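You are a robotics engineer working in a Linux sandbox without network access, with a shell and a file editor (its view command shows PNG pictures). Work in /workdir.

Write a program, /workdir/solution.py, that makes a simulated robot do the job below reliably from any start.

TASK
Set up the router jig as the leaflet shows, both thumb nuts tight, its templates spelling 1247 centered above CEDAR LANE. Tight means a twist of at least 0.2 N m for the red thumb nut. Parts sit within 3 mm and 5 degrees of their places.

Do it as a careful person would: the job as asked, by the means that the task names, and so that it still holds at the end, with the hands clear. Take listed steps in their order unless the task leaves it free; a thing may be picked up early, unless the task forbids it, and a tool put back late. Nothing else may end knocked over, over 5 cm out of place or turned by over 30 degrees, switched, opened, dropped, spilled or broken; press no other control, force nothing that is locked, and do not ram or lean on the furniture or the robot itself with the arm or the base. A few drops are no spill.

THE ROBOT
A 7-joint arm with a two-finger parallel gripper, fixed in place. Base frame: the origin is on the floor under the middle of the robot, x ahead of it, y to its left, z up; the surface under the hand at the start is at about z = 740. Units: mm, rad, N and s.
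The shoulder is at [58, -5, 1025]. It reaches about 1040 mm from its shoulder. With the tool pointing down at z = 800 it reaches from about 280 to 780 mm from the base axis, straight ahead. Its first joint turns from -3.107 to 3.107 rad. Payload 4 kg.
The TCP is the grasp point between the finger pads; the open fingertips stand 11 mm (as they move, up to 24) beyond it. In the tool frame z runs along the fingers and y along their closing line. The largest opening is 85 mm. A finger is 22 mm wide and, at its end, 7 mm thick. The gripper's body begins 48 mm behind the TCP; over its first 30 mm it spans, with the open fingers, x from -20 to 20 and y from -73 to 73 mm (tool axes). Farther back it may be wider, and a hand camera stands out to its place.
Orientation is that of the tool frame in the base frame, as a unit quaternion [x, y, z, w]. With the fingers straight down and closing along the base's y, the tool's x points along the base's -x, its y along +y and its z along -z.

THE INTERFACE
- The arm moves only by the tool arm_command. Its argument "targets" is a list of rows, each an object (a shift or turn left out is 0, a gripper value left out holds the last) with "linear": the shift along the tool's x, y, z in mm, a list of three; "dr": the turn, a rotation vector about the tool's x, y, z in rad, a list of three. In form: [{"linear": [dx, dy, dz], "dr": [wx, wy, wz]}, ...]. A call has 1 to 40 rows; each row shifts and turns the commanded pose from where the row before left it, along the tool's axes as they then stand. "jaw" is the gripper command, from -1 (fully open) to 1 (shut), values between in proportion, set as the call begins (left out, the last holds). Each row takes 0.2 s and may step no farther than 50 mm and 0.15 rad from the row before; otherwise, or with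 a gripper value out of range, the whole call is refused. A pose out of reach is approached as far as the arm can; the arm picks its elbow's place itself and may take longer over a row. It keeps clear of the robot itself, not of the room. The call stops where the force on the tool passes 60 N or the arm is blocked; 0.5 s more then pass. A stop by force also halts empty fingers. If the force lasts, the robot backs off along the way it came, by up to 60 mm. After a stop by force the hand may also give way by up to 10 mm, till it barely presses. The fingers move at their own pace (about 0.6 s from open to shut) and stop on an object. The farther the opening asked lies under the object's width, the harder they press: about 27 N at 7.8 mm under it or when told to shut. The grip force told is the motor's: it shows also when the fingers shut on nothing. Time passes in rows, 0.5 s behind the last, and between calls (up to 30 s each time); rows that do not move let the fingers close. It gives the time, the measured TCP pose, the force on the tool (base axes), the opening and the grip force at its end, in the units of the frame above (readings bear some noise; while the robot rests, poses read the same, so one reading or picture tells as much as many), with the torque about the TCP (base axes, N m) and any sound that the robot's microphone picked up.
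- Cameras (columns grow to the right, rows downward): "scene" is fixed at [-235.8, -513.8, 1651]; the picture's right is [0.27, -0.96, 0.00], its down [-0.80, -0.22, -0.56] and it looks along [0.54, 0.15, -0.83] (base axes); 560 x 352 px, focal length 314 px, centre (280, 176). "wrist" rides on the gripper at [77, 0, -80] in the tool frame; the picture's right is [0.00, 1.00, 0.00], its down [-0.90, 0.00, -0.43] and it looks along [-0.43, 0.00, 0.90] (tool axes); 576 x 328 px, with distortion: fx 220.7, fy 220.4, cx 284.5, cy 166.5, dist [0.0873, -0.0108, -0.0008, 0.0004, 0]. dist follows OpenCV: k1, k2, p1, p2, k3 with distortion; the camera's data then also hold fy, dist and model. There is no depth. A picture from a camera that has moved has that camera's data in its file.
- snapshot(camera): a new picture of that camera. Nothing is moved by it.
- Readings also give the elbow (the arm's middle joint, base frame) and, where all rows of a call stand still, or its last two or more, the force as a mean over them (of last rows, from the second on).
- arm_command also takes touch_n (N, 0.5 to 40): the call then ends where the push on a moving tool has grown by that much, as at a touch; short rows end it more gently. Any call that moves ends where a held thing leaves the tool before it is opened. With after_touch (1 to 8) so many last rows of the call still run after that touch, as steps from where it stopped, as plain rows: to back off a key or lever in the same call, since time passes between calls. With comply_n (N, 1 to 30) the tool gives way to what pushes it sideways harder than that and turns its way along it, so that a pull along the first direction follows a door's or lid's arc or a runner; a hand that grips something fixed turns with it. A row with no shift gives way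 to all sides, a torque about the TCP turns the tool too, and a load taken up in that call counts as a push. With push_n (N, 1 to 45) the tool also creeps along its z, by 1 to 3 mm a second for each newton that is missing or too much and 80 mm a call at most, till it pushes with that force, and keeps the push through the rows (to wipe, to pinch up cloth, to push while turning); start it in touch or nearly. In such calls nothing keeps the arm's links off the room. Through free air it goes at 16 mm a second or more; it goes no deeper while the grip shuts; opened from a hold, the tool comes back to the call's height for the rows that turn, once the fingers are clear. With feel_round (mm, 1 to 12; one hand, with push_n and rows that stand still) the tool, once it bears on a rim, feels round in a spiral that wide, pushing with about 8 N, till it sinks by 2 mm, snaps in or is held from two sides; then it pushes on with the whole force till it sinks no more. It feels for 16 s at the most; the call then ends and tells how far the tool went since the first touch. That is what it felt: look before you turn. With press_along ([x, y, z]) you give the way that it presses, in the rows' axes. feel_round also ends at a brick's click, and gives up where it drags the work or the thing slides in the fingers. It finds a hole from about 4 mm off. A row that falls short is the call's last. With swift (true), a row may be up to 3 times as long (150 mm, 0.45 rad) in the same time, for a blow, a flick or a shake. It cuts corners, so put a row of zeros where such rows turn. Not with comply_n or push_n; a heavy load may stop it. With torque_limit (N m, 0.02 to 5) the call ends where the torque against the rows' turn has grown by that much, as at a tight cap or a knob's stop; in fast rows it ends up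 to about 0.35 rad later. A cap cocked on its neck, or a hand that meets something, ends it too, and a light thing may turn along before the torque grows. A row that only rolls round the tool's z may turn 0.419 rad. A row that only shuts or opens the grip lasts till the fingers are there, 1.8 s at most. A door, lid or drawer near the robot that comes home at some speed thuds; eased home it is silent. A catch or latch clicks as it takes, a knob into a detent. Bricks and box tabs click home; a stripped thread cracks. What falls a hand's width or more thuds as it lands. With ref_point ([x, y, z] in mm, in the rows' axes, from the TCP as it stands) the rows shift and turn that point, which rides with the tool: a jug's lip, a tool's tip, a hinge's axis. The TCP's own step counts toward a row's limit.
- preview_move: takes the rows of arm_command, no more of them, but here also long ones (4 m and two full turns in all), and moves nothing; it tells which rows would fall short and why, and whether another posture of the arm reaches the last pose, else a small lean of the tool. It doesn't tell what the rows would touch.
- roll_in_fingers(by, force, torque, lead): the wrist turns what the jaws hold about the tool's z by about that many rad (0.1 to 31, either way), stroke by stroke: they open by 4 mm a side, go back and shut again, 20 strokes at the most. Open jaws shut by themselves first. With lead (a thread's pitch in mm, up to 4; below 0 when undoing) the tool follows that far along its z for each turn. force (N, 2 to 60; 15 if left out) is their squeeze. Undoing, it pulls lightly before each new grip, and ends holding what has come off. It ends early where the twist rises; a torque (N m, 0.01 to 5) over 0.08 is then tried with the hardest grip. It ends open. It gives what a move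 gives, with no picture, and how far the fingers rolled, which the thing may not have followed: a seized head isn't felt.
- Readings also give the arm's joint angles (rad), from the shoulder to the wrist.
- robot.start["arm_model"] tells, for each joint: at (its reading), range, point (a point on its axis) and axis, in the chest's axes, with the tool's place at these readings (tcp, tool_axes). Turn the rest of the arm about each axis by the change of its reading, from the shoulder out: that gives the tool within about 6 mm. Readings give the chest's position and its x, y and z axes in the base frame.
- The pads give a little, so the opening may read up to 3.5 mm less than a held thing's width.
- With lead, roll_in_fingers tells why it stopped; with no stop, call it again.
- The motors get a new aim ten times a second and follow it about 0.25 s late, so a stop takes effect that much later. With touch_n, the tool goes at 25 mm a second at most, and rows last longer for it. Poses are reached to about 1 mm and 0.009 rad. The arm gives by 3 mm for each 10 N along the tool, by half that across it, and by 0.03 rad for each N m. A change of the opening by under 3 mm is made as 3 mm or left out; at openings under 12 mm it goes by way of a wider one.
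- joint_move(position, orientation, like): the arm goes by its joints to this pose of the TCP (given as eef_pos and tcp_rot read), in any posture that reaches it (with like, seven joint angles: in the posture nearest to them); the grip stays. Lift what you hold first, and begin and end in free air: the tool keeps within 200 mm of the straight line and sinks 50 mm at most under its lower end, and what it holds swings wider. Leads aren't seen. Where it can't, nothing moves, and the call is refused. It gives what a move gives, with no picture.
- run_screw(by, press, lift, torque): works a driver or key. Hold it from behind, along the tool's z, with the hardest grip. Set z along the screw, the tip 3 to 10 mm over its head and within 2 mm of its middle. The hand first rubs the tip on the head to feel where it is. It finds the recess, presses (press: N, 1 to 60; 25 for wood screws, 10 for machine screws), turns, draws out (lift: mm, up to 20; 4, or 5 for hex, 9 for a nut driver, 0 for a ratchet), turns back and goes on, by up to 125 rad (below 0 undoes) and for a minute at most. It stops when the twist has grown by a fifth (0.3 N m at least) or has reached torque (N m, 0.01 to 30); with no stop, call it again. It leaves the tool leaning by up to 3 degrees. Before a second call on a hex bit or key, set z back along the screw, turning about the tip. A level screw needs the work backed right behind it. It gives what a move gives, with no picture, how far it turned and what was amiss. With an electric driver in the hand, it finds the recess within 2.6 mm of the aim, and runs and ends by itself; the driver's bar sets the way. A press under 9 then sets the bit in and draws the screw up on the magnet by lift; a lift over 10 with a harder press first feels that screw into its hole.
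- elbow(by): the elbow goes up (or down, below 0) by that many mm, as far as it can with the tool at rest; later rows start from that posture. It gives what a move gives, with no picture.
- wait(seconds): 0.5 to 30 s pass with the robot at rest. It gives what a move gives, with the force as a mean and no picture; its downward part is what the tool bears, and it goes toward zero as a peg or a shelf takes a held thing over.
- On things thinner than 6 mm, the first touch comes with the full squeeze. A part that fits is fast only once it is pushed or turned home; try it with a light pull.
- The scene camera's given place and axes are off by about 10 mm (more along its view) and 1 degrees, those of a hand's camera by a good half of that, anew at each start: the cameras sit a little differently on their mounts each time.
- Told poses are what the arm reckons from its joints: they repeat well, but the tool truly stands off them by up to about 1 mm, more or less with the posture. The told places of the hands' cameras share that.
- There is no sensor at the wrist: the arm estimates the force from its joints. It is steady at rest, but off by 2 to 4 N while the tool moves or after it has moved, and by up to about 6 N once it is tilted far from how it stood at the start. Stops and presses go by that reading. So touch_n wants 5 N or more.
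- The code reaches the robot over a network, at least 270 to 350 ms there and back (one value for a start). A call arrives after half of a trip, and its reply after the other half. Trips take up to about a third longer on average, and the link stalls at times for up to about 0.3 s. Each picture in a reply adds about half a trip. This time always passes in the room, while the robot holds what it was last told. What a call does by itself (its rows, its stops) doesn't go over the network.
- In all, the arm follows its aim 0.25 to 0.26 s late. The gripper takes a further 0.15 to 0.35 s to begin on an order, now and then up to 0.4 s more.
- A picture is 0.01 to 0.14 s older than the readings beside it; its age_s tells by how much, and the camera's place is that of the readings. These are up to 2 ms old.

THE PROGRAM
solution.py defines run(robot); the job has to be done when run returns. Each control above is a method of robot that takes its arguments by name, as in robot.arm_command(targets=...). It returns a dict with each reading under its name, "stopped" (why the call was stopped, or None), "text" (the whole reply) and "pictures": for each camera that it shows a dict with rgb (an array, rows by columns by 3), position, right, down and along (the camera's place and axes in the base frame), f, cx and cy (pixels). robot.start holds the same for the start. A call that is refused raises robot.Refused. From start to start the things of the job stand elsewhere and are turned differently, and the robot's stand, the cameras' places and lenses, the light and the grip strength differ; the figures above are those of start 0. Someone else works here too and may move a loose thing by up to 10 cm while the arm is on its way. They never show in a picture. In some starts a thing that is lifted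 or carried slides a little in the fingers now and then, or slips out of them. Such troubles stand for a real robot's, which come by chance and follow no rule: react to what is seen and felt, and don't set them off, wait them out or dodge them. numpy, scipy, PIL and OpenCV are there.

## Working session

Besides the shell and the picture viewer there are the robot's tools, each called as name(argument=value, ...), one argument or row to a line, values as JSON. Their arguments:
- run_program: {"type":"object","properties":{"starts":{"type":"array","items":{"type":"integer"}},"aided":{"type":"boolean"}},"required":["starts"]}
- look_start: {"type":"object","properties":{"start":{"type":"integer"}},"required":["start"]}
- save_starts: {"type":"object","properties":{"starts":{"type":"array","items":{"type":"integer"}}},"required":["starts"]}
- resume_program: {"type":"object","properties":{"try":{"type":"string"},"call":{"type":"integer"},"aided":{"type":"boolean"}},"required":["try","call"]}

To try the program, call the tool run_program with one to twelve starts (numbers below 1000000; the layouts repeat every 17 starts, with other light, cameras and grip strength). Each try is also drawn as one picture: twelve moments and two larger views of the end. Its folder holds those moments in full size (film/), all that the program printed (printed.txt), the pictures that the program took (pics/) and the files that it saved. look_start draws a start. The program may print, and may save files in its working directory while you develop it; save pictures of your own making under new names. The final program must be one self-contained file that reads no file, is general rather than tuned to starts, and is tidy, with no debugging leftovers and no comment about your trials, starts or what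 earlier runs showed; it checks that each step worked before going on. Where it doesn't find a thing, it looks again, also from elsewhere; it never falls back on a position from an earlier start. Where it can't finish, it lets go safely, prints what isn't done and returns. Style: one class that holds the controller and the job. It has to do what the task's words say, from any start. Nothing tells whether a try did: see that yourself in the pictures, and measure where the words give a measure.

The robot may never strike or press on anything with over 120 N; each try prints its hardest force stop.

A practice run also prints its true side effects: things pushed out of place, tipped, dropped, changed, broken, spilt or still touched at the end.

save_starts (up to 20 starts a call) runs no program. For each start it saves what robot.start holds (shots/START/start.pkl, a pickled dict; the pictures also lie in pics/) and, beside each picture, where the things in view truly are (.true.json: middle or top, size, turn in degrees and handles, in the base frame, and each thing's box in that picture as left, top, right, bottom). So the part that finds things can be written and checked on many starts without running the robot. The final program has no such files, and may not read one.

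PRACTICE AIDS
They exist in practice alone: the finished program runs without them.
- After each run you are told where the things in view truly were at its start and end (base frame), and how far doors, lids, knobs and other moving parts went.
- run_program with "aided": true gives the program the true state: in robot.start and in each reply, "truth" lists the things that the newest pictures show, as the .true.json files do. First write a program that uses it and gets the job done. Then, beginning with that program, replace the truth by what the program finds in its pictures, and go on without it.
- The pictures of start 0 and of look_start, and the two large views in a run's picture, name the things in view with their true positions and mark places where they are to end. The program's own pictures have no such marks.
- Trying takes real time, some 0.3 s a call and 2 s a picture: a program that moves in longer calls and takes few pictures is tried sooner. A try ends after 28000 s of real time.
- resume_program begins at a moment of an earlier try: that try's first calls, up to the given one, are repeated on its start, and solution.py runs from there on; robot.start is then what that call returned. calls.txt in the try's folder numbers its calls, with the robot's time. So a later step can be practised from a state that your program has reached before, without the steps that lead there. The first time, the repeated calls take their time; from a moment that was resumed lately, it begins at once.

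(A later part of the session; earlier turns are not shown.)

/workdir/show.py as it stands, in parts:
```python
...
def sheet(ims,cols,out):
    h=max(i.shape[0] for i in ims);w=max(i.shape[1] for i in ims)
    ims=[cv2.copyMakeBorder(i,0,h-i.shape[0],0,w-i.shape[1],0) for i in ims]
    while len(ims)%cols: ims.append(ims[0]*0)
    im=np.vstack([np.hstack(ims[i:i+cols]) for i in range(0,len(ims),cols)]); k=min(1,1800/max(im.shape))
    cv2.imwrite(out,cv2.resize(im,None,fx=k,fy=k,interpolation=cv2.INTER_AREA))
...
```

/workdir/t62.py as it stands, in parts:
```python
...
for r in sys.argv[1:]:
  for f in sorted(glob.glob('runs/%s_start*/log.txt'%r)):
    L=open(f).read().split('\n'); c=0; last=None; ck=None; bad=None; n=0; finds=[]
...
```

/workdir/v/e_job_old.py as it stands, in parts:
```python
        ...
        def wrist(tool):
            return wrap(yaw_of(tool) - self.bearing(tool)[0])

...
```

```bash
cd /workdir; sed -n '331,$p' src/c_vision.py
```

```text
        strength, poses = np.log(cv2.dilate(speck, np.ones((5, 5)))[y, x] + 3), []
        for row in rows[np.argsort(-np.tanh(strength[::2] - np.median(strength[1::2], 0)).mean(0))[:300]]:
            middle, step = plan.points[0, 0] + (*row[9], 0), row[2] - row[0]
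            pose = flat(*eye + (middle - eye) * PIN_PITCH / norm(step), np.arctan2(step[1], step[0]))
            if norm((inverse(near) @ pose)[:2, 3] / (100, 200)) < 1:
                poses += [pose] * all(norm((inverse(other) @ pose)[1:3, 3] / (1, 3)) > 6 for other in poses)
        return poses[:5]

    def find_fallen_rail(self, part, views):
        """Near where a rail was, the best find of one that has rolled but shows a row of pins; as a list."""
        def best(starts):
            return max((self.fit(part.kind, start, views, (4, 3, 2, 1.5), (10, 10, 10, .3, .1, .1))
                        for start in starts), key=lambda fitted: fitted.match)

        found = []
        for row in (row for view in views for row in self.pin_rows(view, part.pose)):
            rough = best(row @ frame(turn=(roll, 0, 0)) @ flat(0, -y, -PIN_HEIGHT / 2)
                         for roll, y in product(np.arange(-4, 5) * 0.45, set(SHAPES[part.kind].pegs[:, 1])))
            fitted = best(rough.pose @ flat(count * PIN_PITCH) for count in range(-2, 3))
            rail = Record(kind=part.kind, sign=None, pose=fitted.pose, score=fitted.match)
            resting = corners_of(rail)[:, 2].min() < self.jig[2, 3] + DOWEL_TOP
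            if rail.score > 0.45 and resting and gap(rail.pose, part.pose) > 4:
                found += [rail] * (not any(self.alike(rail, other) for other in self.loose + self.placed))
        return sorted(found, key=lambda rail: -rail.score)[:1]

    def find_nuts(self, view, plan):
        mask = np.uint8(has_colour("thumb nut", plan.image) & plan.seen)
        _, _, boxes, middles = cv2.connectedComponentsWithStats(cv2.morphologyEx(mask, cv2.MORPH_OPEN, np.ones((5, 5))))
        found = []
        for box, middle in zip(boxes[1:], middles[1:]):
            if 250 < box[4] < 1500:
                fitted = self.fit_nut(plan.points[0, 0] + (*middle, 0), [view])
                if fitted.score > 0.6:
                    found.append(Record(kind="thumb nut", sign=None, pose=fitted.pose, score=fitted.match))
        return found

    def find_parts(self, views, levels):
        """The parts in the views whose tops lie near one of the levels, the best find for each."""
        found, kept = [], []
        for level in levels:
            plans = [self.plan_view(view, level) for view in views]
            if self.count(self.placed, RAILS) < 3:
                found += self.find_strips(RAILS, views, plans)
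            for view, plan in zip(views, plans):
                found += self.find_templates(view, plan) + self.find_nuts(view, plan)
                found += self.find_strips(("clamp bar",), [view], [plan])
        for part in sorted(found, key=lambda part: -part.score):
            if 5 < part.pose[2, 3] - self.table < 90 and not any(self.alike(part, other) for other in kept):
                kept.append(Record(kind=part.kind, sign=part.sign, pose=levelled(part.kind, part.pose)[0]))
        return kept

    @staticmethod
    def alike(part, other):
        """Whether two finds may be of one thing."""
        kin = any(part.kind in kinds and other.kind in kinds for kinds in (RAILS, TEMPLATES, [part.kind]))
        offset, depth = carry(inverse(other.pose), part.pose[:3, 3]), 8 if part.kind in RAILS else 30
        return kin and np.all(np.abs(offset) < (*np.divide(SHAPES[other.kind].size, 2) + 2, depth))

    @staticmethod
    def count(parts, kinds):
        return sum(part.kind in kinds for part in parts)

    def find_bed(self, view):
        """The bed's rough pose and how well it matches: a broad board of light wood on a green base."""
        span = np.arange(-1000, 1000, 5.0)
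        colours, seen = self.colours(view, grid(span, span, TABLE_Z + JIG_HEIGHT))
        red, green, blue = np.moveaxis(colours * seen[..., None], -1, 0)
        wood = np.clip((red - blue) / np.median(view.image) - 0.2, 0, 0.3) / 0.3 * (green > 0.55 * red)
        base = np.clip((green - red) / (green + red + 10) - 0.04, 0, 0.06) / 0.06
        near = np.hypot(*np.meshgrid(span, span)) < 850
        best = (-1.0, None)
        for yaw in np.radians(np.arange(0, 180, 3)):
            x, y = np.abs(np.moveaxis(carry(flat(yaw=-yaw), grid(span[148:253], span[148:253])), -1, 0))[:2]
            board, beside = (x < 222) & (y < 70), (x < 240) & (y < 105) & ((x > 228) | (y > 80))
            board, beside = (np.float32(mask / mask.sum()) for mask in (board, beside))
            match = (cv2.filter2D(wood, -1, board - beside) + cv2.filter2D(base, -1, beside)) * near
            row, column = np.unravel_index(match.argmax(), match.shape)
            if match[row, column] > best[0]:
                best = (match[row, column], flat(span[column], span[row], TABLE_Z + JIG_HEIGHT, yaw))
        match, pose = best
        return match, pose if pose[:2, 1] @ pose[:2, 3] > 0 else pose @ HALF_TURN

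    # --------------------------------------------------------------------- calibrating the camera

    def calibrate(self, views):
        """Find how the hand camera truly sits, from templates that are seen from several sides."""
        groups = []
        for view in views:
            for part in self.find_templates(view, self.plan_view(view, self.table + MAT_HEIGHT + THICK)):
                group = next((g for g in groups if g[0].sign == part.sign and gap(g[0].pose, part.pose) < 55), None)
                groups.append([part]) if group is None else group.append(part)
        groups = [group for group in groups if len(group) > 2]
        if len(groups) < 4:
            raise Failed("too few templates are in sight to calibrate the camera")
        in_camera = [[(part.view.told, carry(inverse(self.eye(part.view)), holes_of(part))) for part in group]
                     for group in groups]

        def scatter(error):
            mount_error = frame(error[:3], error[3:] / 200)
            places = [np.array([carry(told @ mount_error, holes) for told, holes in finds]) for finds in in_camera]
            return np.concatenate([(place - np.median(place, 0)).ravel() for place in places] + [error / 30])

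        error = least_squares(scatter, np.zeros(6), loss="soft_l1").x
        firsts = [inverse(self.eye(group[0].view)) @ group[0].pose for group in groups]
        self.mount_error, self.calibrated = frame(error[:3], error[3:] / 200), True
        marks = [Record(kind=group[0].kind, pose=self.eye(group[0].view) @ first,
                        views=[part.view for part in group]) for group, first in zip(groups, firsts)]
        self.refine_mount(marks, (6, 4, 3), (3, 2), (2, 1.5))
        self.table = np.median([mark.pose[2, 3] for mark in marks]) - MAT_HEIGHT - THICK
        return marks

    def refine_mount(self, marks, *rounds):
        """Fit the camera's mount and the marks' poses to all their edges at once.

        Each view may also stray a little by itself, as the arm never stands just where it reckons.
        """
        views = list({id(view): view for mark in marks for view in mark.views}.values())
        stiffness = 1 / np.square([10, 10, 10, .05, .05, .05] + [.2, .2, .2, .0006, .0006, .0006] * len(views))
        for reaches in rounds:
            strays = np.ravel([np.zeros(6)] + [np.r_[view.stray[:3, 3], turn_of(view.stray)] for view in views])
            system, pull = np.diag(stiffness), -stiffness * strays
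            fits = [self.fit(mark.kind, mark.pose, mark.views, reaches) for mark in marks]
            for mark, fitted in zip(marks, fits):
                mark.pose = fitted.pose
                if fitted.score > 0.3:
                    shares = np.array([[True] + [view is other for other in views] for view in mark.views])
                    slopes = (shares[fitted.sources, :, None] * fitted.camera_slopes[:, None]).reshape(-1, len(pull))
                    shared = (slopes.T * fitted.weight) @ fitted.slopes
                    system += (slopes.T * fitted.weight) @ slopes - shared @ np.linalg.solve(fitted.system, shared.T)
                    pull += (slopes.T * fitted.weight) @ fitted.rest
            steps = [frame(step[:3], step[3:]) for step in np.linalg.solve(system, pull).reshape(-1, 6)]
            self.mount_error = self.mount_error @ steps[0]
            for view, step in zip(views, steps[1:]):
                view.stray = view.stray @ step
        if np.median([fitted.shares[HOLE] for fitted in fits]) < 0.75:
            raise Failed("the views do not agree on how the camera sits")
```

run_program(
  starts=[469,470,471,472,473,474,475,476,477,478,479,480],
)

```text
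start 469: the program ran to its end; ended at 1696 s after 645 calls; force stops 0; side effects: none; picture: runs/059_start469/film.png
truly, at the start (base frame, mm): router jig bed middle [432.0, -393.0, 775.0], turned -135.0 degrees; narrow pin rail middle [279.0, -218.0, 764.0], turned -137.0 degrees; wide pin rail middle [314.0, -256.0, 764.0], turned -137.0 degrees; narrow pin rail middle [348.0, -293.0, 764.0], turned -137.0 degrees; clamp bar middle [774.0, -191.0, 752.0], turned -100.0 degrees; clamp bar middle [260.0, -693.0, 753.0], turned 156.0 degrees; number one template middle [617.0, -76.0, 753.0], turned -135.0 degrees; number two template middle [174.0, -539.0, 753.0], turned 126.0 degrees; number four template middle [473.0, -23.0, 750.0], turned 160.0 degrees; number seven template middle [73.0, -620.0, 753.0], turned -135.0 degrees; letter c template middle [57.0, -520.0, 753.0], turned -135.0 degrees; letter e template middle [613.0, 73.0, 751.0], turned 124.0 degrees; letter d template middle [216.0, -594.0, 753.0], turned -135.0 degrees; letter a template middle [634.0, -177.0, 753.0], turned -135.0 degrees; letter r template middle [100.0, -477.0, 753.0], turned -135.0 degrees; letter l template middle [559.0, -18.0, 753.0], turned -135.0 degrees
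truly, at the end (base frame, mm): router jig bed middle [432.0, -393.0, 775.0], turned -135.0 degrees; narrow pin rail middle [389.0, -351.0, 787.0], turned -135.0 degrees; wide pin rail middle [432.0, -393.0, 787.0], turned -135.0 degrees; narrow pin rail middle [475.0, -435.0, 787.0], turned -135.0 degrees; clamp bar middle [577.0, -248.0, 794.0], turned -135.0 degrees; clamp bar middle [287.0, -538.0, 794.0], turned -135.0 degrees; number one template middle [498.0, -381.0, 794.0], turned -135.0 degrees; number two template middle [472.0, -407.0, 794.0], turned -135.0 degrees; number four template middle [446.0, -433.0, 794.0], turned -135.0 degrees; number seven template middle [421.0, -458.0, 794.0], turned -135.0 degrees; letter c template middle [520.0, -252.0, 794.0], turned -135.0 degrees; letter e template middle [494.0, -277.0, 794.0], turned -135.0 degrees; letter d template middle [469.0, -302.0, 794.0], turned -134.0 degrees; letter a template middle [341.0, -429.0, 794.0], turned -135.0 degrees; letter r template middle [418.0, -353.0, 794.0], turned -135.0 degrees; letter l template middle [367.0, -404.0, 794.0], turned -135.0 degrees
The letter A takes another try, as it slipped out of the fingers.
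The jig is set up: 1247 above CEDAR LANE, both nuts tight.

start 470: the program ran to its end; ended at 1895 s after 672 calls; force stops 0; side effects: none; picture: runs/059_start470/film.png
truly, at the start (base frame, mm): router jig bed middle [483.0, 78.0, 775.0], turned -90.0 degrees; narrow pin rail middle [248.0, 78.0, 764.0], turned -90.0 degrees; wide pin rail middle [299.0, 78.0, 764.0], turned -90.0 degrees; narrow pin rail middle [350.0, 78.0, 764.0], turned -90.0 degrees; clamp bar middle [578.0, 414.0, 751.0], turned -7.0 degrees; clamp bar middle [554.0, -282.0, 753.0], turned -179.0 degrees; number one template middle [390.0, 433.0, 753.0], turned -90.0 degrees; number two template middle [352.0, -218.0, 753.0], turned 167.0 degrees; number four template middle [281.0, 369.0, 753.0], turned 55.0 degrees; number seven template middle [398.0, -344.0, 753.0], turned -89.0 degrees; letter c template middle [316.0, -285.0, 753.0], turned -89.0 degrees; letter e template middle [274.0, 527.0, 753.0], turned -163.0 degrees; letter d template middle [480.0, -223.0, 753.0], turned -89.0 degrees; letter a template middle [518.0, 523.0, 753.0], turned 177.0 degrees; letter r template middle [285.0, -222.0, 753.0], turned 176.0 degrees; letter l template middle [308.0, 433.0, 753.0], turned -90.0 degrees
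truly, at the end (base frame, mm): router jig bed middle [483.0, 78.0, 775.0], turned -90.0 degrees; narrow pin rail middle [423.0, 78.0, 787.0], turned -90.0 degrees; wide pin rail middle [483.0, 79.0, 787.0], turned -90.0 degrees; narrow pin rail middle [543.0, 78.0, 787.0], turned -90.0 degrees; clamp bar middle [484.0, -127.0, 794.0], turned -90.0 degrees; clamp bar middle [483.0, 284.0, 794.0], turned -90.0 degrees; number one template middle [521.0, 133.0, 794.0], turned -90.0 degrees; number two template middle [522.0, 96.0, 794.0], turned -90.0 degrees; number four template middle [522.0, 60.0, 794.0], turned -90.0 degrees; number seven template middle [522.0, 24.0, 794.0], turned -90.0 degrees; letter c template middle [445.0, 240.0, 794.0], turned -90.0 degrees; letter e template middle [445.0, 204.0, 794.0], turned -90.0 degrees; letter d template middle [445.0, 168.0, 794.0], turned -90.0 degrees; letter a template middle [445.0, 132.0, 794.0], turned -90.0 degrees; letter r template middle [445.0, 96.0, 794.0], turned -90.0 degrees; letter l template middle [445.0, 24.0, 794.0], turned -90.0 degrees
The jig is set up: 1247 above CEDAR LANE, both nuts tight.

start 471: the program ran to its end; ended at 1902 s after 701 calls; force stops 0; side effects: none; picture: runs/059_start471/film.png
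truly, at the start (base frame, mm): router jig bed middle [483.0, -22.0, 775.0], turned -90.0 degrees; narrow pin rail middle [258.0, -36.0, 764.0], turned -90.0 degrees; wide pin rail middle [308.0, -36.0, 764.0], turned -90.0 degrees; narrow pin rail middle [360.0, -36.0, 764.0], turned -90.0 degrees; clamp bar middle [560.0, 357.0, 753.0], turned -159.0 degrees; clamp bar middle [546.0, -377.0, 753.0], turned -180.0 degrees; number one template middle [390.0, 333.0, 753.0], turned -90.0 degrees; number two template middle [390.0, -317.0, 753.0], turned -90.0 degrees; number four template middle [304.0, 249.0, 753.0], turned -144.0 degrees; number seven template middle [390.0, -437.0, 753.0], turned -90.0 degrees; letter c template middle [308.0, -377.0, 753.0], turned -90.0 degrees; letter e template middle [308.0, 393.0, 753.0], turned -90.0 degrees; letter d template middle [473.0, -317.0, 753.0], turned -90.0 degrees; letter a template middle [473.0, 273.0, 753.0], turned -90.0 degrees; letter r template middle [291.0, -322.0, 753.0], turned 111.0 degrees; letter l template middle [308.0, 333.0, 753.0], turned -90.0 degrees
truly, at the end (base frame, mm): router jig bed middle [483.0, -22.0, 775.0], turned -90.0 degrees; narrow pin rail middle [423.0, -21.0, 787.0], turned -90.0 degrees; wide pin rail middle [482.0, -22.0, 787.0], turned -90.0 degrees; narrow pin rail middle [542.0, -21.0, 787.0], turned -90.0 degrees; clamp bar middle [483.0, 184.0, 794.0], turned 90.0 degrees; clamp bar middle [482.0, -226.0, 794.0], turned -90.0 degrees; number one template middle [521.0, 32.0, 794.0], turned -90.0 degrees; number two template middle [521.0, -4.0, 794.0], turned -90.0 degrees; number four template middle [521.0, -40.0, 794.0], turned -90.0 degrees; number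 seven template middle [521.0, -76.0, 794.0], turned -90.0 degrees; letter c template middle [444.0, 140.0, 794.0], turned -90.0 degrees; letter e template middle [444.0, 104.0, 794.0], turned -90.0 degrees; letter d template middle [444.0, 68.0, 794.0], turned -90.0 degrees; letter a template middle [444.0, -112.0, 794.0], turned -90.0 degrees; letter r template middle [444.0, -4.0, 794.0], turned -90.0 degrees; letter l template middle [444.0, -76.0, 794.0], turned -90.0 degrees
The digit 1 takes another try, as it is not seen under the hand.
The digit 1 takes another try, as it is no longer where it was.
The jig is set up: 1247 above CEDAR LANE, both nuts tight.

start 472: the program ran to its end; ended at 1932 s after 719 calls; force stops 0; side effects: none; picture: runs/059_start472/film.png
truly, at the start (base frame, mm): router jig bed middle [432.0, -322.0, 775.0], turned -135.0 degrees; narrow pin rail middle [261.0, -168.0, 764.0], turned -133.0 degrees; wide pin rail middle [298.0, -203.0, 764.0], turned -133.0 degrees; narrow pin rail middle [335.0, -238.0, 764.0], turned -133.0 degrees; clamp bar middle [799.0, -35.0, 752.0], turned 109.0 degrees; clamp bar middle [225.0, -617.0, 753.0], turned 135.0 degrees; number one template middle [617.0, -5.0, 753.0], turned -135.0 degrees; number two template middle [158.0, -465.0, 753.0], turned -135.0 degrees; number four template middle [499.0, 0.0, 753.0], turned -83.0 degrees; number seven template middle [78.0, -558.0, 753.0], turned 101.0 degrees; letter c template middle [98.0, -431.0, 753.0], turned -54.0 degrees; letter e template middle [602.0, 95.0, 753.0], turned -135.0 degrees; letter d template middle [179.0, -554.0, 753.0], turned 141.0 degrees; letter a template middle [652.0, -151.0,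 753.0], turned -60.0 degrees; letter r template middle [64.0, -362.0, 750.0], turned -25.0 degrees; letter l template middle [559.0, 53.0, 753.0], turned -135.0 degrees
truly, at the end (base frame, mm): router jig bed middle [432.0, -322.0, 775.0], turned -135.0 degrees; narrow pin rail middle [390.0, -280.0, 787.0], turned -135.0 degrees; wide pin rail middle [432.0, -322.0, 787.0], turned -135.0 degrees; narrow pin rail middle [474.0, -364.0, 787.0], turned -135.0 degrees; clamp bar middle [577.0, -176.0, 794.0], turned -135.0 degrees; clamp bar middle [287.0, -467.0, 794.0], turned -135.0 degrees; number one template middle [498.0, -311.0, 794.0], turned -135.0 degrees; number two template middle [472.0, -336.0, 794.0], turned -135.0 degrees; number four template middle [447.0, -361.0, 794.0], turned -135.0 degrees; number seven template middle [421.0, -387.0, 794.0], turned -135.0 degrees; letter c template middle [520.0, -181.0, 794.0], turned -135.0 degrees; letter e template middle [494.0, -206.0, 794.0], turned -135.0 degrees; letter d template middle [468.0, -232.0, 794.0], turned -135.0 degrees; letter a template middle [443.0, -257.0, 794.0], turned -135.0 degrees; letter r template middle [417.0, -283.0, 794.0], turned -135.0 degrees; letter l template middle [366.0, -333.0, 794.0], turned -135.0 degrees
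The letter D takes another try, as it is not seen under the hand.
The letter D takes another try, as it is no longer where it was.
The jig is set up: 1247 above CEDAR LANE, both nuts tight.

start 473: the program ran to its end; ended at 1776 s after 655 calls; force stops 0; side effects: none; picture: runs/059_start473/film.png
truly, at the start (base frame, mm): router jig bed middle [467.0, -357.0, 775.0], turned -135.0 degrees; narrow pin rail middle [312.0, -179.0, 764.0], turned -134.0 degrees; wide pin rail middle [349.0, -215.0, 764.0], turned -134.0 degrees; narrow pin rail middle [385.0, -250.0, 764.0], turned -134.0 degrees; clamp bar middle [763.0, -151.0, 753.0], turned 135.0 degrees; clamp bar middle [222.0, -713.0, 753.0], turned -67.0 degrees; number one template middle [653.0, -40.0, 753.0], turned -135.0 degrees; number two template middle [193.0, -500.0, 753.0], turned -135.0 degrees; number four template middle [552.0, -25.0, 753.0], turned -135.0 degrees; number seven template middle [108.0, -585.0, 753.0], turned -135.0 degrees; letter c template middle [93.0, -484.0, 753.0], turned -135.0 degrees; letter e template middle [625.0, 86.0, 753.0], turned -129.0 degrees; letter d template middle [233.0, -564.0, 753.0], turned 89.0 degrees; letter a template middle [669.0, -142.0, 753.0], turned -135.0 degrees; letter r template middle [135.0, -442.0, 753.0], turned -135.0 degrees; letter l template middle [595.0, 18.0, 753.0], turned -135.0 degrees
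truly, at the end (base frame, mm): router jig bed middle [467.0, -357.0, 775.0], turned -135.0 degrees; narrow pin rail middle [425.0, -315.0, 787.0], turned -135.0 degrees; wide pin rail middle [468.0, -357.0, 787.0], turned -135.0 degrees; narrow pin rail middle [510.0, -400.0, 787.0], turned -135.0 degrees; clamp bar middle [612.0, -213.0, 794.0], turned 45.0 degrees; clamp bar middle [322.0, -502.0, 794.0], turned 45.0 degrees; number one template middle [533.0, -346.0, 794.0], turned -135.0 degrees; number two template middle [508.0, -372.0, 794.0], turned -135.0 degrees; number four template middle [482.0, -397.0, 794.0], turned -135.0 degrees; number seven template middle [456.0, -423.0, 794.0], turned -135.0 degrees; letter c template middle [555.0, -216.0, 794.0], turned -135.0 degrees; letter e template middle [529.0, -241.0, 794.0], turned -135.0 degrees; letter d template middle [504.0, -266.0, 794.0], turned -135.0 degrees; letter a template middle [479.0, -292.0, 794.0], turned -135.0 degrees; letter r template middle [453.0, -317.0, 794.0], turned -135.0 degrees; letter l template middle [402.0, -368.0, 794.0], turned -135.0 degrees
The jig is set up: 1247 above CEDAR LANE, both nuts tight.

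start 474: the program ran to its end; ended at 1887 s after 719 calls; force stops 0; side effects: none; picture: runs/059_start474/film.png
truly, at the start (base frame, mm): router jig bed middle [467.0, -357.0, 775.0], turned -135.0 degrees; narrow pin rail middle [289.0, -204.0, 764.0], turned -133.0 degrees; wide pin rail middle [326.0, -239.0, 764.0], turned -133.0 degrees; narrow pin rail middle [364.0, -274.0, 764.0], turned -133.0 degrees; clamp bar middle [852.0, -101.0, 753.0], turned 149.0 degrees; clamp bar middle [238.0, -711.0, 753.0], turned -64.0 degrees; number one template middle [668.0, -38.0, 753.0], turned -133.0 degrees; number two template middle [311.0, -616.0, 753.0], turned -79.0 degrees; number four template middle [541.0, -6.0, 753.0], turned 166.0 degrees; number seven template middle [101.0, -587.0, 753.0], turned -134.0 degrees; letter c template middle [83.0, -487.0, 753.0], turned -134.0 degrees; letter e template middle [611.0, 108.0, 750.0], turned 56.0 degrees; letter d template middle [203.0, -603.0, 753.0], turned -24.0 degrees; letter a template middle [677.0, -152.0, 753.0], turned -54.0 degrees; letter r template middle [124.0, -444.0, 753.0], turned -134.0 degrees; letter l template middle [608.0, 18.0, 753.0], turned -133.0 degrees
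truly, at the end (base frame, mm): router jig bed middle [468.0, -357.0, 775.0], turned -135.0 degrees; narrow pin rail middle [425.0, -315.0, 787.0], turned -135.0 degrees; wide pin rail middle [468.0, -356.0, 787.0], turned -135.0 degrees; narrow pin rail middle [510.0, -399.0, 787.0], turned -135.0 degrees; clamp bar middle [612.0, -211.0, 794.0], turned 45.0 degrees; clamp bar middle [323.0, -502.0, 794.0], turned 45.0 degrees; number one template middle [533.0, -346.0, 794.0], turned -135.0 degrees; number two template middle [507.0, -371.0, 794.0], turned -135.0 degrees; number four template middle [482.0, -397.0, 794.0], turned -135.0 degrees; number seven template middle [456.0, -422.0, 794.0], turned -135.0 degrees; letter c template middle [555.0, -215.0, 794.0], turned -135.0 degrees; letter e template middle [529.0, -240.0, 794.0], turned -135.0 degrees; letter d template middle [504.0, -266.0, 794.0], turned -135.0 degrees; letter a template middle [376.0, -393.0, 794.0], turned -134.0 degrees; letter r template middle [453.0, -317.0, 794.0], turned -135.0 degrees; letter l template middle [402.0, -368.0, 794.0], turned -135.0 degrees
The jig is set up: 1247 above CEDAR LANE, both nuts tight.

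start 475: the program ran to its end; ended at 2096 s after 765 calls; force stops 0; side effects: none; picture: runs/059_start475/film.png
truly, at the start (base frame, mm): router jig bed middle [538.0, -357.0, 775.0], turned -135.0 degrees; narrow pin rail middle [372.0, -191.0, 764.0], turned -135.0 degrees; wide pin rail middle [408.0, -227.0, 764.0], turned -135.0 degrees; narrow pin rail middle [510.0, -216.0, 762.0], turned -136.0 degrees; clamp bar middle [834.0, -151.0, 753.0], turned 135.0 degrees; clamp bar middle [369.0, -671.0, 749.0], turned 135.0 degrees; number one template middle [723.0, -40.0, 753.0], turned -135.0 degrees; number two template middle [264.0, -504.0, 753.0], turned -137.0 degrees; number four template middle [597.0, -44.0, 753.0], turned 46.0 degrees; number seven template middle [175.0, -609.0, 753.0], turned -138.0 degrees; letter c template middle [164.0, -486.0, 753.0], turned -137.0 degrees; letter e template middle [744.0, 89.0, 750.0], turned -148.0 degrees; letter d template middle [314.0, -586.0, 753.0], turned -64.0 degrees; letter a template middle [740.0, -141.0, 753.0], turned -135.0 degrees; letter r template middle [207.0, -445.0, 753.0], turned -137.0 degrees; letter l template middle [650.0, 69.0, 753.0], turned -117.0 degrees
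truly, at the end (base frame, mm): router jig bed middle [538.0, -357.0, 775.0], turned -135.0 degrees; narrow pin rail middle [496.0, -314.0, 787.0], turned -135.0 degrees; wide pin rail middle [538.0, -357.0, 787.0], turned -135.0 degrees; narrow pin rail middle [581.0, -399.0, 787.0], turned -135.0 degrees; clamp bar middle [684.0, -212.0, 794.0], turned 45.0 degrees; clamp bar middle [394.0, -502.0, 794.0], turned -135.0 degrees; number one template middle [603.0, -345.0, 794.0], turned -135.0 degrees; number two template middle [578.0, -371.0, 794.0], turned -135.0 degrees; number four template middle [552.0, -396.0, 794.0], turned -135.0 degrees; number seven template middle [528.0, -422.0, 794.0], turned -135.0 degrees; letter c template middle [625.0, -215.0, 794.0], turned -135.0 degrees; letter e template middle [600.0, -240.0, 794.0], turned -136.0 degrees; letter d template middle [574.0, -266.0, 794.0], turned -135.0 degrees; letter a template middle [447.0, -393.0, 794.0], turned -135.0 degrees; letter r template middle [524.0, -317.0, 794.0], turned -135.0 degrees; letter l template middle [473.0, -368.0, 794.0], turned -135.0 degrees
The clamp bar takes another try, as a move was stopped: stopped in row 4: the held thing left the tool; the commanded pose is now the measured one.
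The clamp bar takes another try, as the fingers did not close on it.
The clamp bar takes another try, as it is no longer where it was.
The jig is set up: 1247 above CEDAR LANE, both nuts tight.

start 476: the program ran to its end; ended at 1842 s after 704 calls; force stops 0; side effects: none; picture: runs/059_start476/film.png
truly, at the start (base frame, mm): router jig bed middle [397.0, -357.0, 775.0], turned -135.0 degrees; narrow pin rail middle [230.0, -191.0, 764.0], turned -135.0 degrees; wide pin rail middle [266.0, -227.0, 764.0], turned -135.0 degrees; narrow pin rail middle [303.0, -263.0, 764.0], turned -135.0 degrees; clamp bar middle [692.0, -151.0, 753.0], turned 135.0 degrees; clamp bar middle [186.0, -658.0, 753.0], turned 137.0 degrees; number one template middle [582.0, -40.0, 753.0], turned -135.0 degrees; number two template middle [113.0, -508.0, 753.0], turned -133.0 degrees; number four template middle [455.0, -37.0, 753.0], turned 155.0 degrees; number seven template middle [31.0, -596.0, 753.0], turned -133.0 degrees; letter c template middle [29.0, -500.0, 753.0], turned 46.0 degrees; letter e template middle [566.0, 60.0, 753.0], turned -135.0 degrees; letter d template middle [153.0, -594.0, 753.0], turned -78.0 degrees; letter a template middle [598.0, -142.0, 753.0], turned -135.0 degrees; letter r template middle [53.0, -452.0, 753.0], turned -133.0 degrees; letter l template middle [487.0, 57.0, 751.0], turned -159.0 degrees
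truly, at the end (base frame, mm): router jig bed middle [397.0, -357.0, 775.0], turned -135.0 degrees; narrow pin rail middle [355.0, -315.0, 787.0], turned -135.0 degrees; wide pin rail middle [397.0, -358.0, 787.0], turned -135.0 degrees; narrow pin rail middle [439.0, -399.0, 787.0], turned -135.0 degrees; clamp bar middle [541.0, -212.0, 794.0], turned 45.0 degrees; clamp bar middle [252.0, -503.0, 794.0], turned -135.0 degrees; number one template middle [462.0, -347.0, 794.0], turned -135.0 degrees; number two template middle [437.0, -372.0, 794.0], turned -135.0 degrees; number four template middle [411.0, -397.0, 794.0], turned -135.0 degrees; number seven template middle [386.0, -423.0, 794.0], turned -135.0 degrees; letter c template middle [484.0, -216.0, 794.0], turned -135.0 degrees; letter e template middle [459.0, -242.0, 794.0], turned -135.0 degrees; letter d template middle [433.0, -267.0, 794.0], turned -135.0 degrees; letter a template middle [408.0, -292.0, 794.0], turned -135.0 degrees; letter r template middle [382.0, -318.0, 794.0], turned -135.0 degrees; letter l template middle [331.0, -369.0, 794.0], turned -135.0 degrees
The jig is set up: 1247 above CEDAR LANE, both nuts tight.

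start 477: the program ran to its end; ended at 1770 s after 655 calls; force stops 0; side effects: none; picture: runs/059_start477/film.png
truly, at the start (base frame, mm): router jig bed middle [483.0, 78.0, 775.0], turned -90.0 degrees; narrow pin rail middle [258.0, 82.0, 764.0], turned -90.0 degrees; wide pin rail middle [309.0, 83.0, 764.0], turned -90.0 degrees; narrow pin rail middle [360.0, 83.0, 764.0], turned -90.0 degrees; clamp bar middle [554.0, 541.0, 752.0], turned -177.0 degrees; clamp bar middle [546.0, -288.0, 753.0], turned 178.0 degrees; number one template middle [390.0, 433.0, 753.0], turned -90.0 degrees; number two template middle [406.0, -222.0, 753.0], turned 97.0 degrees; number four template middle [308.0, 373.0, 753.0], turned -90.0 degrees; number seven template middle [504.0, -293.0, 753.0], turned -4.0 degrees; letter c template middle [299.0, -243.0, 753.0], turned -158.0 degrees; letter e template middle [289.0, 537.0, 751.0], turned -66.0 degrees; letter d template middle [475.0, -225.0, 753.0], turned -92.0 degrees; letter a template middle [473.0, 373.0, 753.0], turned -90.0 degrees; letter r template middle [381.0, -347.0, 753.0], turned -57.0 degrees; letter l template middle [308.0, 433.0, 753.0], turned -90.0 degrees
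truly, at the end (base frame, mm): router jig bed middle [483.0, 78.0, 775.0], turned -90.0 degrees; narrow pin rail middle [424.0, 79.0, 787.0], turned -90.0 degrees; wide pin rail middle [483.0, 79.0, 787.0], turned -90.0 degrees; narrow pin rail middle [543.0, 79.0, 787.0], turned -90.0 degrees; clamp bar middle [483.0, 284.0, 794.0], turned -90.0 degrees; clamp bar middle [484.0, -127.0, 794.0], turned -90.0 degrees; number one template middle [522.0, 132.0, 794.0], turned -90.0 degrees; number two template middle [522.0, 96.0, 794.0], turned -90.0 degrees; number four template middle [522.0, 61.0, 794.0], turned -90.0 degrees; number seven template middle [521.0, 24.0, 794.0], turned -90.0 degrees; letter c template middle [444.0, 240.0, 794.0], turned -90.0 degrees; letter e template middle [445.0, 204.0, 794.0], turned -90.0 degrees; letter d template middle [444.0, 168.0, 794.0], turned -90.0 degrees; letter a template middle [445.0, 133.0, 794.0], turned -90.0 degrees; letter r template middle [444.0, 96.0, 794.0], turned -90.0 degrees; letter l template middle [444.0, 24.0, 794.0], turned -90.0 degrees
The digit 4 takes another try, as a move was stopped: the held thing left the tool; the commanded pose is now the measured one.
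The jig is set up: 1247 above CEDAR LANE, both nuts tight.

start 478: the program ran to its end; ended at 1749 s after 643 calls; force stops 0; side effects: none; picture: runs/059_start478/film.png
truly, at the start (base frame, mm): router jig bed middle [397.0, -428.0, 775.0], turned -135.0 degrees; narrow pin rail middle [365.0, -125.0, 763.0], turned 44.0 degrees; wide pin rail middle [273.0, -281.0, 764.0], turned -138.0 degrees; narrow pin rail middle [307.0, -319.0, 764.0], turned -138.0 degrees; clamp bar middle [692.0, -221.0, 753.0], turned 135.0 degrees; clamp bar middle [159.0, -782.0, 753.0], turned -162.0 degrees; number one template middle [582.0, -111.0, 753.0], turned -135.0 degrees; number two template middle [108.0, -562.0, 753.0], turned -131.0 degrees; number four template middle [482.0, -95.0, 753.0], turned -135.0 degrees; number seven template middle [77.0, -687.0, 753.0], turned 60.0 degrees; letter c template middle [7.0, -554.0, 753.0], turned -131.0 degrees; letter e template middle [594.0, 20.0, 752.0], turned -90.0 degrees; letter d template middle [142.0, -631.0, 753.0], turned 129.0 degrees; letter a template middle [598.0, -212.0, 753.0], turned -135.0 degrees; letter r template middle [46.0, -509.0, 753.0], turned -131.0 degrees; letter l template middle [524.0, -53.0, 753.0], turned -135.0 degrees
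truly, at the end (base frame, mm): router jig bed middle [397.0, -428.0, 775.0], turned -135.0 degrees; narrow pin rail middle [354.0, -386.0, 787.0], turned 45.0 degrees; wide pin rail middle [397.0, -428.0, 787.0], turned -135.0 degrees; narrow pin rail middle [439.0, -471.0, 787.0], turned -135.0 degrees; clamp bar middle [542.0, -284.0, 794.0], turned 45.0 degrees; clamp bar middle [252.0, -573.0, 794.0], turned -135.0 degrees; number one template middle [462.0, -417.0, 794.0], turned -135.0 degrees; number two template middle [437.0, -443.0, 794.0], turned -135.0 degrees; number four template middle [411.0, -468.0, 794.0], turned -135.0 degrees; number seven template middle [386.0, -493.0, 794.0], turned -135.0 degrees; letter c template middle [484.0, -286.0, 794.0], turned -135.0 degrees; letter e template middle [459.0, -312.0, 794.0], turned -134.0 degrees; letter d template middle [433.0, -337.0, 794.0], turned -135.0 degrees; letter a template middle [306.0, -464.0, 794.0], turned -135.0 degrees; letter r template middle [382.0, -388.0, 794.0], turned -135.0 degrees; letter l template middle [331.0, -439.0, 794.0], turned -135.0 degrees
The jig is set up: 1247 above CEDAR LANE, both nuts tight.

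start 479: the program ran to its end; ended at 1744 s after 657 calls; force stops 0; side effects: none; picture: runs/059_start479/film.png
truly, at the start (base frame, mm): router jig bed middle [397.0, -357.0, 775.0], turned -135.0 degrees; narrow pin rail middle [214.0, -197.0, 764.0], turned -132.0 degrees; wide pin rail middle [252.0, -231.0, 764.0], turned -132.0 degrees; narrow pin rail middle [290.0, -265.0, 764.0], turned -132.0 degrees; clamp bar middle [692.0, -151.0, 753.0], turned 135.0 degrees; clamp bar middle [204.0, -688.0, 752.0], turned 115.0 degrees; number one template middle [582.0, -40.0, 753.0], turned -135.0 degrees; number two template middle [122.0, -500.0, 753.0], turned -135.0 degrees; number four template middle [482.0, -25.0, 753.0], turned -135.0 degrees; number seven template middle [-9.0, -567.0, 753.0], turned -31.0 degrees; letter c template middle [22.0, -484.0, 753.0], turned -135.0 degrees; letter e template middle [589.0, 71.0, 753.0], turned -55.0 degrees; letter d template middle [163.0, -600.0, 753.0], turned 41.0 degrees; letter a template middle [591.0, -149.0, 753.0], turned -67.0 degrees; letter r template middle [64.0, -442.0, 753.0], turned -135.0 degrees; letter l template middle [489.0, 55.0, 752.0], turned 49.0 degrees
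truly, at the end (base frame, mm): router jig bed middle [397.0, -357.0, 775.0], turned -135.0 degrees; narrow pin rail middle [354.0, -315.0, 787.0], turned -135.0 degrees; wide pin rail middle [396.0, -357.0, 787.0], turned -135.0 degrees; narrow pin rail middle [439.0, -400.0, 787.0], turned -135.0 degrees; clamp bar middle [542.0, -213.0, 794.0], turned 45.0 degrees; clamp bar middle [251.0, -502.0, 794.0], turned -135.0 degrees; number one template middle [462.0, -346.0, 794.0], turned -135.0 degrees; number two template middle [436.0, -372.0, 794.0], turned -136.0 degrees; number four template middle [411.0, -397.0, 794.0], turned -135.0 degrees; number seven template middle [385.0, -423.0, 794.0], turned -136.0 degrees; letter c template middle [483.0, -216.0, 794.0], turned -135.0 degrees; letter e template middle [459.0, -241.0, 794.0], turned -135.0 degrees; letter d template middle [433.0, -267.0, 794.0], turned -135.0 degrees; letter a template middle [305.0, -394.0, 794.0], turned -134.0 degrees; letter r template middle [382.0, -317.0, 794.0], turned -135.0 degrees; letter l template middle [331.0, -368.0, 794.0], turned -135.0 degrees
The jig is set up: 1247 above CEDAR LANE, both nuts tight.

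start 480: the program ran to its end; ended at 1737 s after 640 calls; force stops 0; side effects: none; picture: runs/059_start480/film.png
truly, at the start (base frame, mm): router jig bed middle [483.0, 78.0, 775.0], turned -90.0 degrees; narrow pin rail middle [258.0, 64.0, 764.0], turned -91.0 degrees; wide pin rail middle [309.0, 64.0, 764.0], turned -91.0 degrees; narrow pin rail middle [360.0, 63.0, 764.0], turned -91.0 degrees; clamp bar middle [550.0, 499.0, 753.0], turned 172.0 degrees; clamp bar middle [546.0, -277.0, 753.0], turned 180.0 degrees; number one template middle [390.0, 433.0, 753.0], turned -90.0 degrees; number two template middle [358.0, -208.0, 753.0], turned 171.0 degrees; number four template middle [308.0, 373.0, 753.0], turned -90.0 degrees; number seven template middle [390.0, -337.0, 753.0], turned -90.0 degrees; letter c template middle [287.0, -258.0, 753.0], turned -116.0 degrees; letter e template middle [261.0, 490.0, 753.0], turned -75.0 degrees; letter d template middle [471.0, -286.0, 753.0], turned -74.0 degrees; letter a template middle [520.0, 342.0, 753.0], turned -100.0 degrees; letter r template middle [462.0, -210.0, 753.0], turned 33.0 degrees; letter l template middle [308.0, 433.0, 753.0], turned -90.0 degrees
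truly, at the end (base frame, mm): router jig bed middle [483.0, 78.0, 775.0], turned -90.0 degrees; narrow pin rail middle [424.0, 79.0, 787.0], turned -90.0 degrees; wide pin rail middle [483.0, 78.0, 787.0], turned -90.0 degrees; narrow pin rail middle [543.0, 78.0, 787.0], turned -90.0 degrees; clamp bar middle [483.0, 283.0, 794.0], turned 90.0 degrees; clamp bar middle [484.0, -127.0, 794.0], turned -90.0 degrees; number one template middle [521.0, 132.0, 794.0], turned -90.0 degrees; number two template middle [521.0, 96.0, 794.0], turned -90.0 degrees; number four template middle [522.0, 60.0, 794.0], turned -90.0 degrees; number seven template middle [522.0, 24.0, 794.0], turned -90.0 degrees; letter c template middle [444.0, 240.0, 794.0], turned -90.0 degrees; letter e template middle [445.0, 204.0, 794.0], turned -90.0 degrees; letter d template middle [445.0, 168.0, 794.0], turned -90.0 degrees; letter a template middle [445.0, -12.0, 794.0], turned -90.0 degrees; letter r template middle [444.0, 96.0, 794.0], turned -90.0 degrees; letter l template middle [445.0, 24.0, 794.0], turned -90.0 degrees
The jig is set up: 1247 above CEDAR LANE, both nuts tight.
```

```bash
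cd /workdir; cat chk.py; python chk.py <<'E'
469 -135 432 -393  389 -351 432 -393 475 -435 577 -248 287 -538 498 -381 472 -407 446 -433 421 -458 520 -252 494 -277 469 -302 341 -429 418 -353 367 -404
470 -90 483 78  423 78 483 79 543 78 484 -127 483 284 521 133 522 96 522 60 522 24 445 240 445 204 445 168 445 132 445 96 445 24
471 -90 483 -22  423 -21 482 -22 542 -21 483 184 482 -226 521 32 521 -4 521 -40 521 -76 444 140 444 104 444 68 444 -112 444 -4 444 -76
472 -135 432 -322  390 -280 432 -322 474 -364 577 -176 287 -467 498 -311 472 -336 447 -361 421 -387 520 -181 494 -206 468 -232 443 -257 417 -283 366 -333
473 -135 467 -357  425 -315 468 -357 510 -400 612 -213 322 -502 533 -346 508 -372 482 -397 456 -423 555 -216 529 -241 504 -266 479 -292 453 -317 402 -368
474 -135 468 -357  425 -315 468 -356 510 -399 612 -211 323 -502 533 -346 507 -371 482 -397 456 -422 555 -215 529 -240 504 -266 376 -393 453 -317 402 -368
475 -135 538 -357  496 -314 538 -357 581 -399 684 -212 394 -502 603 -345 578 -371 552 -396 528 -422 625 -215 600 -240 574 -266 447 -393 524 -317 473 -368
476 -135 397 -357  355 -315 397 -358 439 -399 541 -212 252 -503 462 -347 437 -372 411 -397 386 -423 484 -216 459 -242 433 -267 408 -292 382 -318 331 -369
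477 -90 483 78  424 79 483 79 543 79 483 284 484 -127 522 132 522 96 522 61 521 24 444 240 445 204 444 168 445 133 444 96 444 24
478 -135 397 -428  354 -386 397 -428 439 -471 542 -284 252 -573 462 -417 437 -443 411 -468 386 -493 484 -286 459 -312 433 -337 306 -464 382 -388 331 -439
479 -135 397 -357  354 -315 396 -357 439 -400 542 -213 251 -502 462 -346 436 -372 411 -397 385 -423 483 -216 459 -241 433 -267 305 -394 382 -317 331 -368
480 -90 483 78  424 79 483 78 543 78 483 283 484 -127 521 132 521 96 522 60 522 24 444 240 445 204 445 168 445 -12 444 96 445 24
E
cat > endsheet.py <<'E'
import sys,glob,cv2,numpy as np,show
run=sys.argv[1]; ims=[]
for d in sorted(glob.glob('runs/%s_start*'%run)):
    F=sorted(glob.glob(d+'/pics/*wrist.png'),key=lambda f:int(f.split('/')[-1].split('_')[0]))
    im=cv2.imread(F[-2]); im=np.ascontiguousarray((255*(im/255)**0.7).astype(np.uint8)); cv2.putText(im,d[-3:],(5,22),0,0.7,(0,255,255),2); ims.append(im)
show.sheet(ims,3,'v/a.png')
E
python endsheet.py 059; cmp solution.py runs/059_start469/solution.py && echo same
```

```text
"""dev: deviation of reported true end positions from the nominal places"""
import numpy as np, sys
COL=36*(np.arange(10)-4.5)
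def check(tag,yaw,nums):
    p=np.reshape(nums,(-1,2)).astype(float); bed=p[0]
    a=np.radians(yaw); R=np.array([[np.cos(a),-np.sin(a)],[np.sin(a),np.cos(a)]])
    loc=(p[1:]-bed)@R
    opts=[[(0,60),(0,-60)],[(0,0)],[(0,60),(0,-60)],[(205,0),(-205,0)],[(205,0),(-205,0)]]
    opts+=[[(COL[k],38.5)] for k in (3,4,5,6)]
    opts+=[[(COL[k],-38.5) for k in ks] for ks in ((0,),(1,9),(2,),(3,7),(4,),(6,))]
    d=[min(np.hypot(*(l-o)) for o in os) for l,os in zip(loc,opts)]
    print(tag,'worst %.1f mm'%max(d))
if __name__=='__main__':
    for line in sys.stdin:
        v=line.split()
        if v: check(v[0],float(v[1]),list(map(float,v[2:])))
469 worst 1.2 mm
470 worst 1.1 mm
471 worst 1.4 mm
472 worst 1.1 mm
473 worst 1.2 mm
474 worst 1.4 mm
475 worst 1.1 mm
476 worst 1.3 mm
477 worst 1.4 mm
478 worst 1.0 mm
479 worst 1.5 mm
480 worst 1.4 mm
same
```

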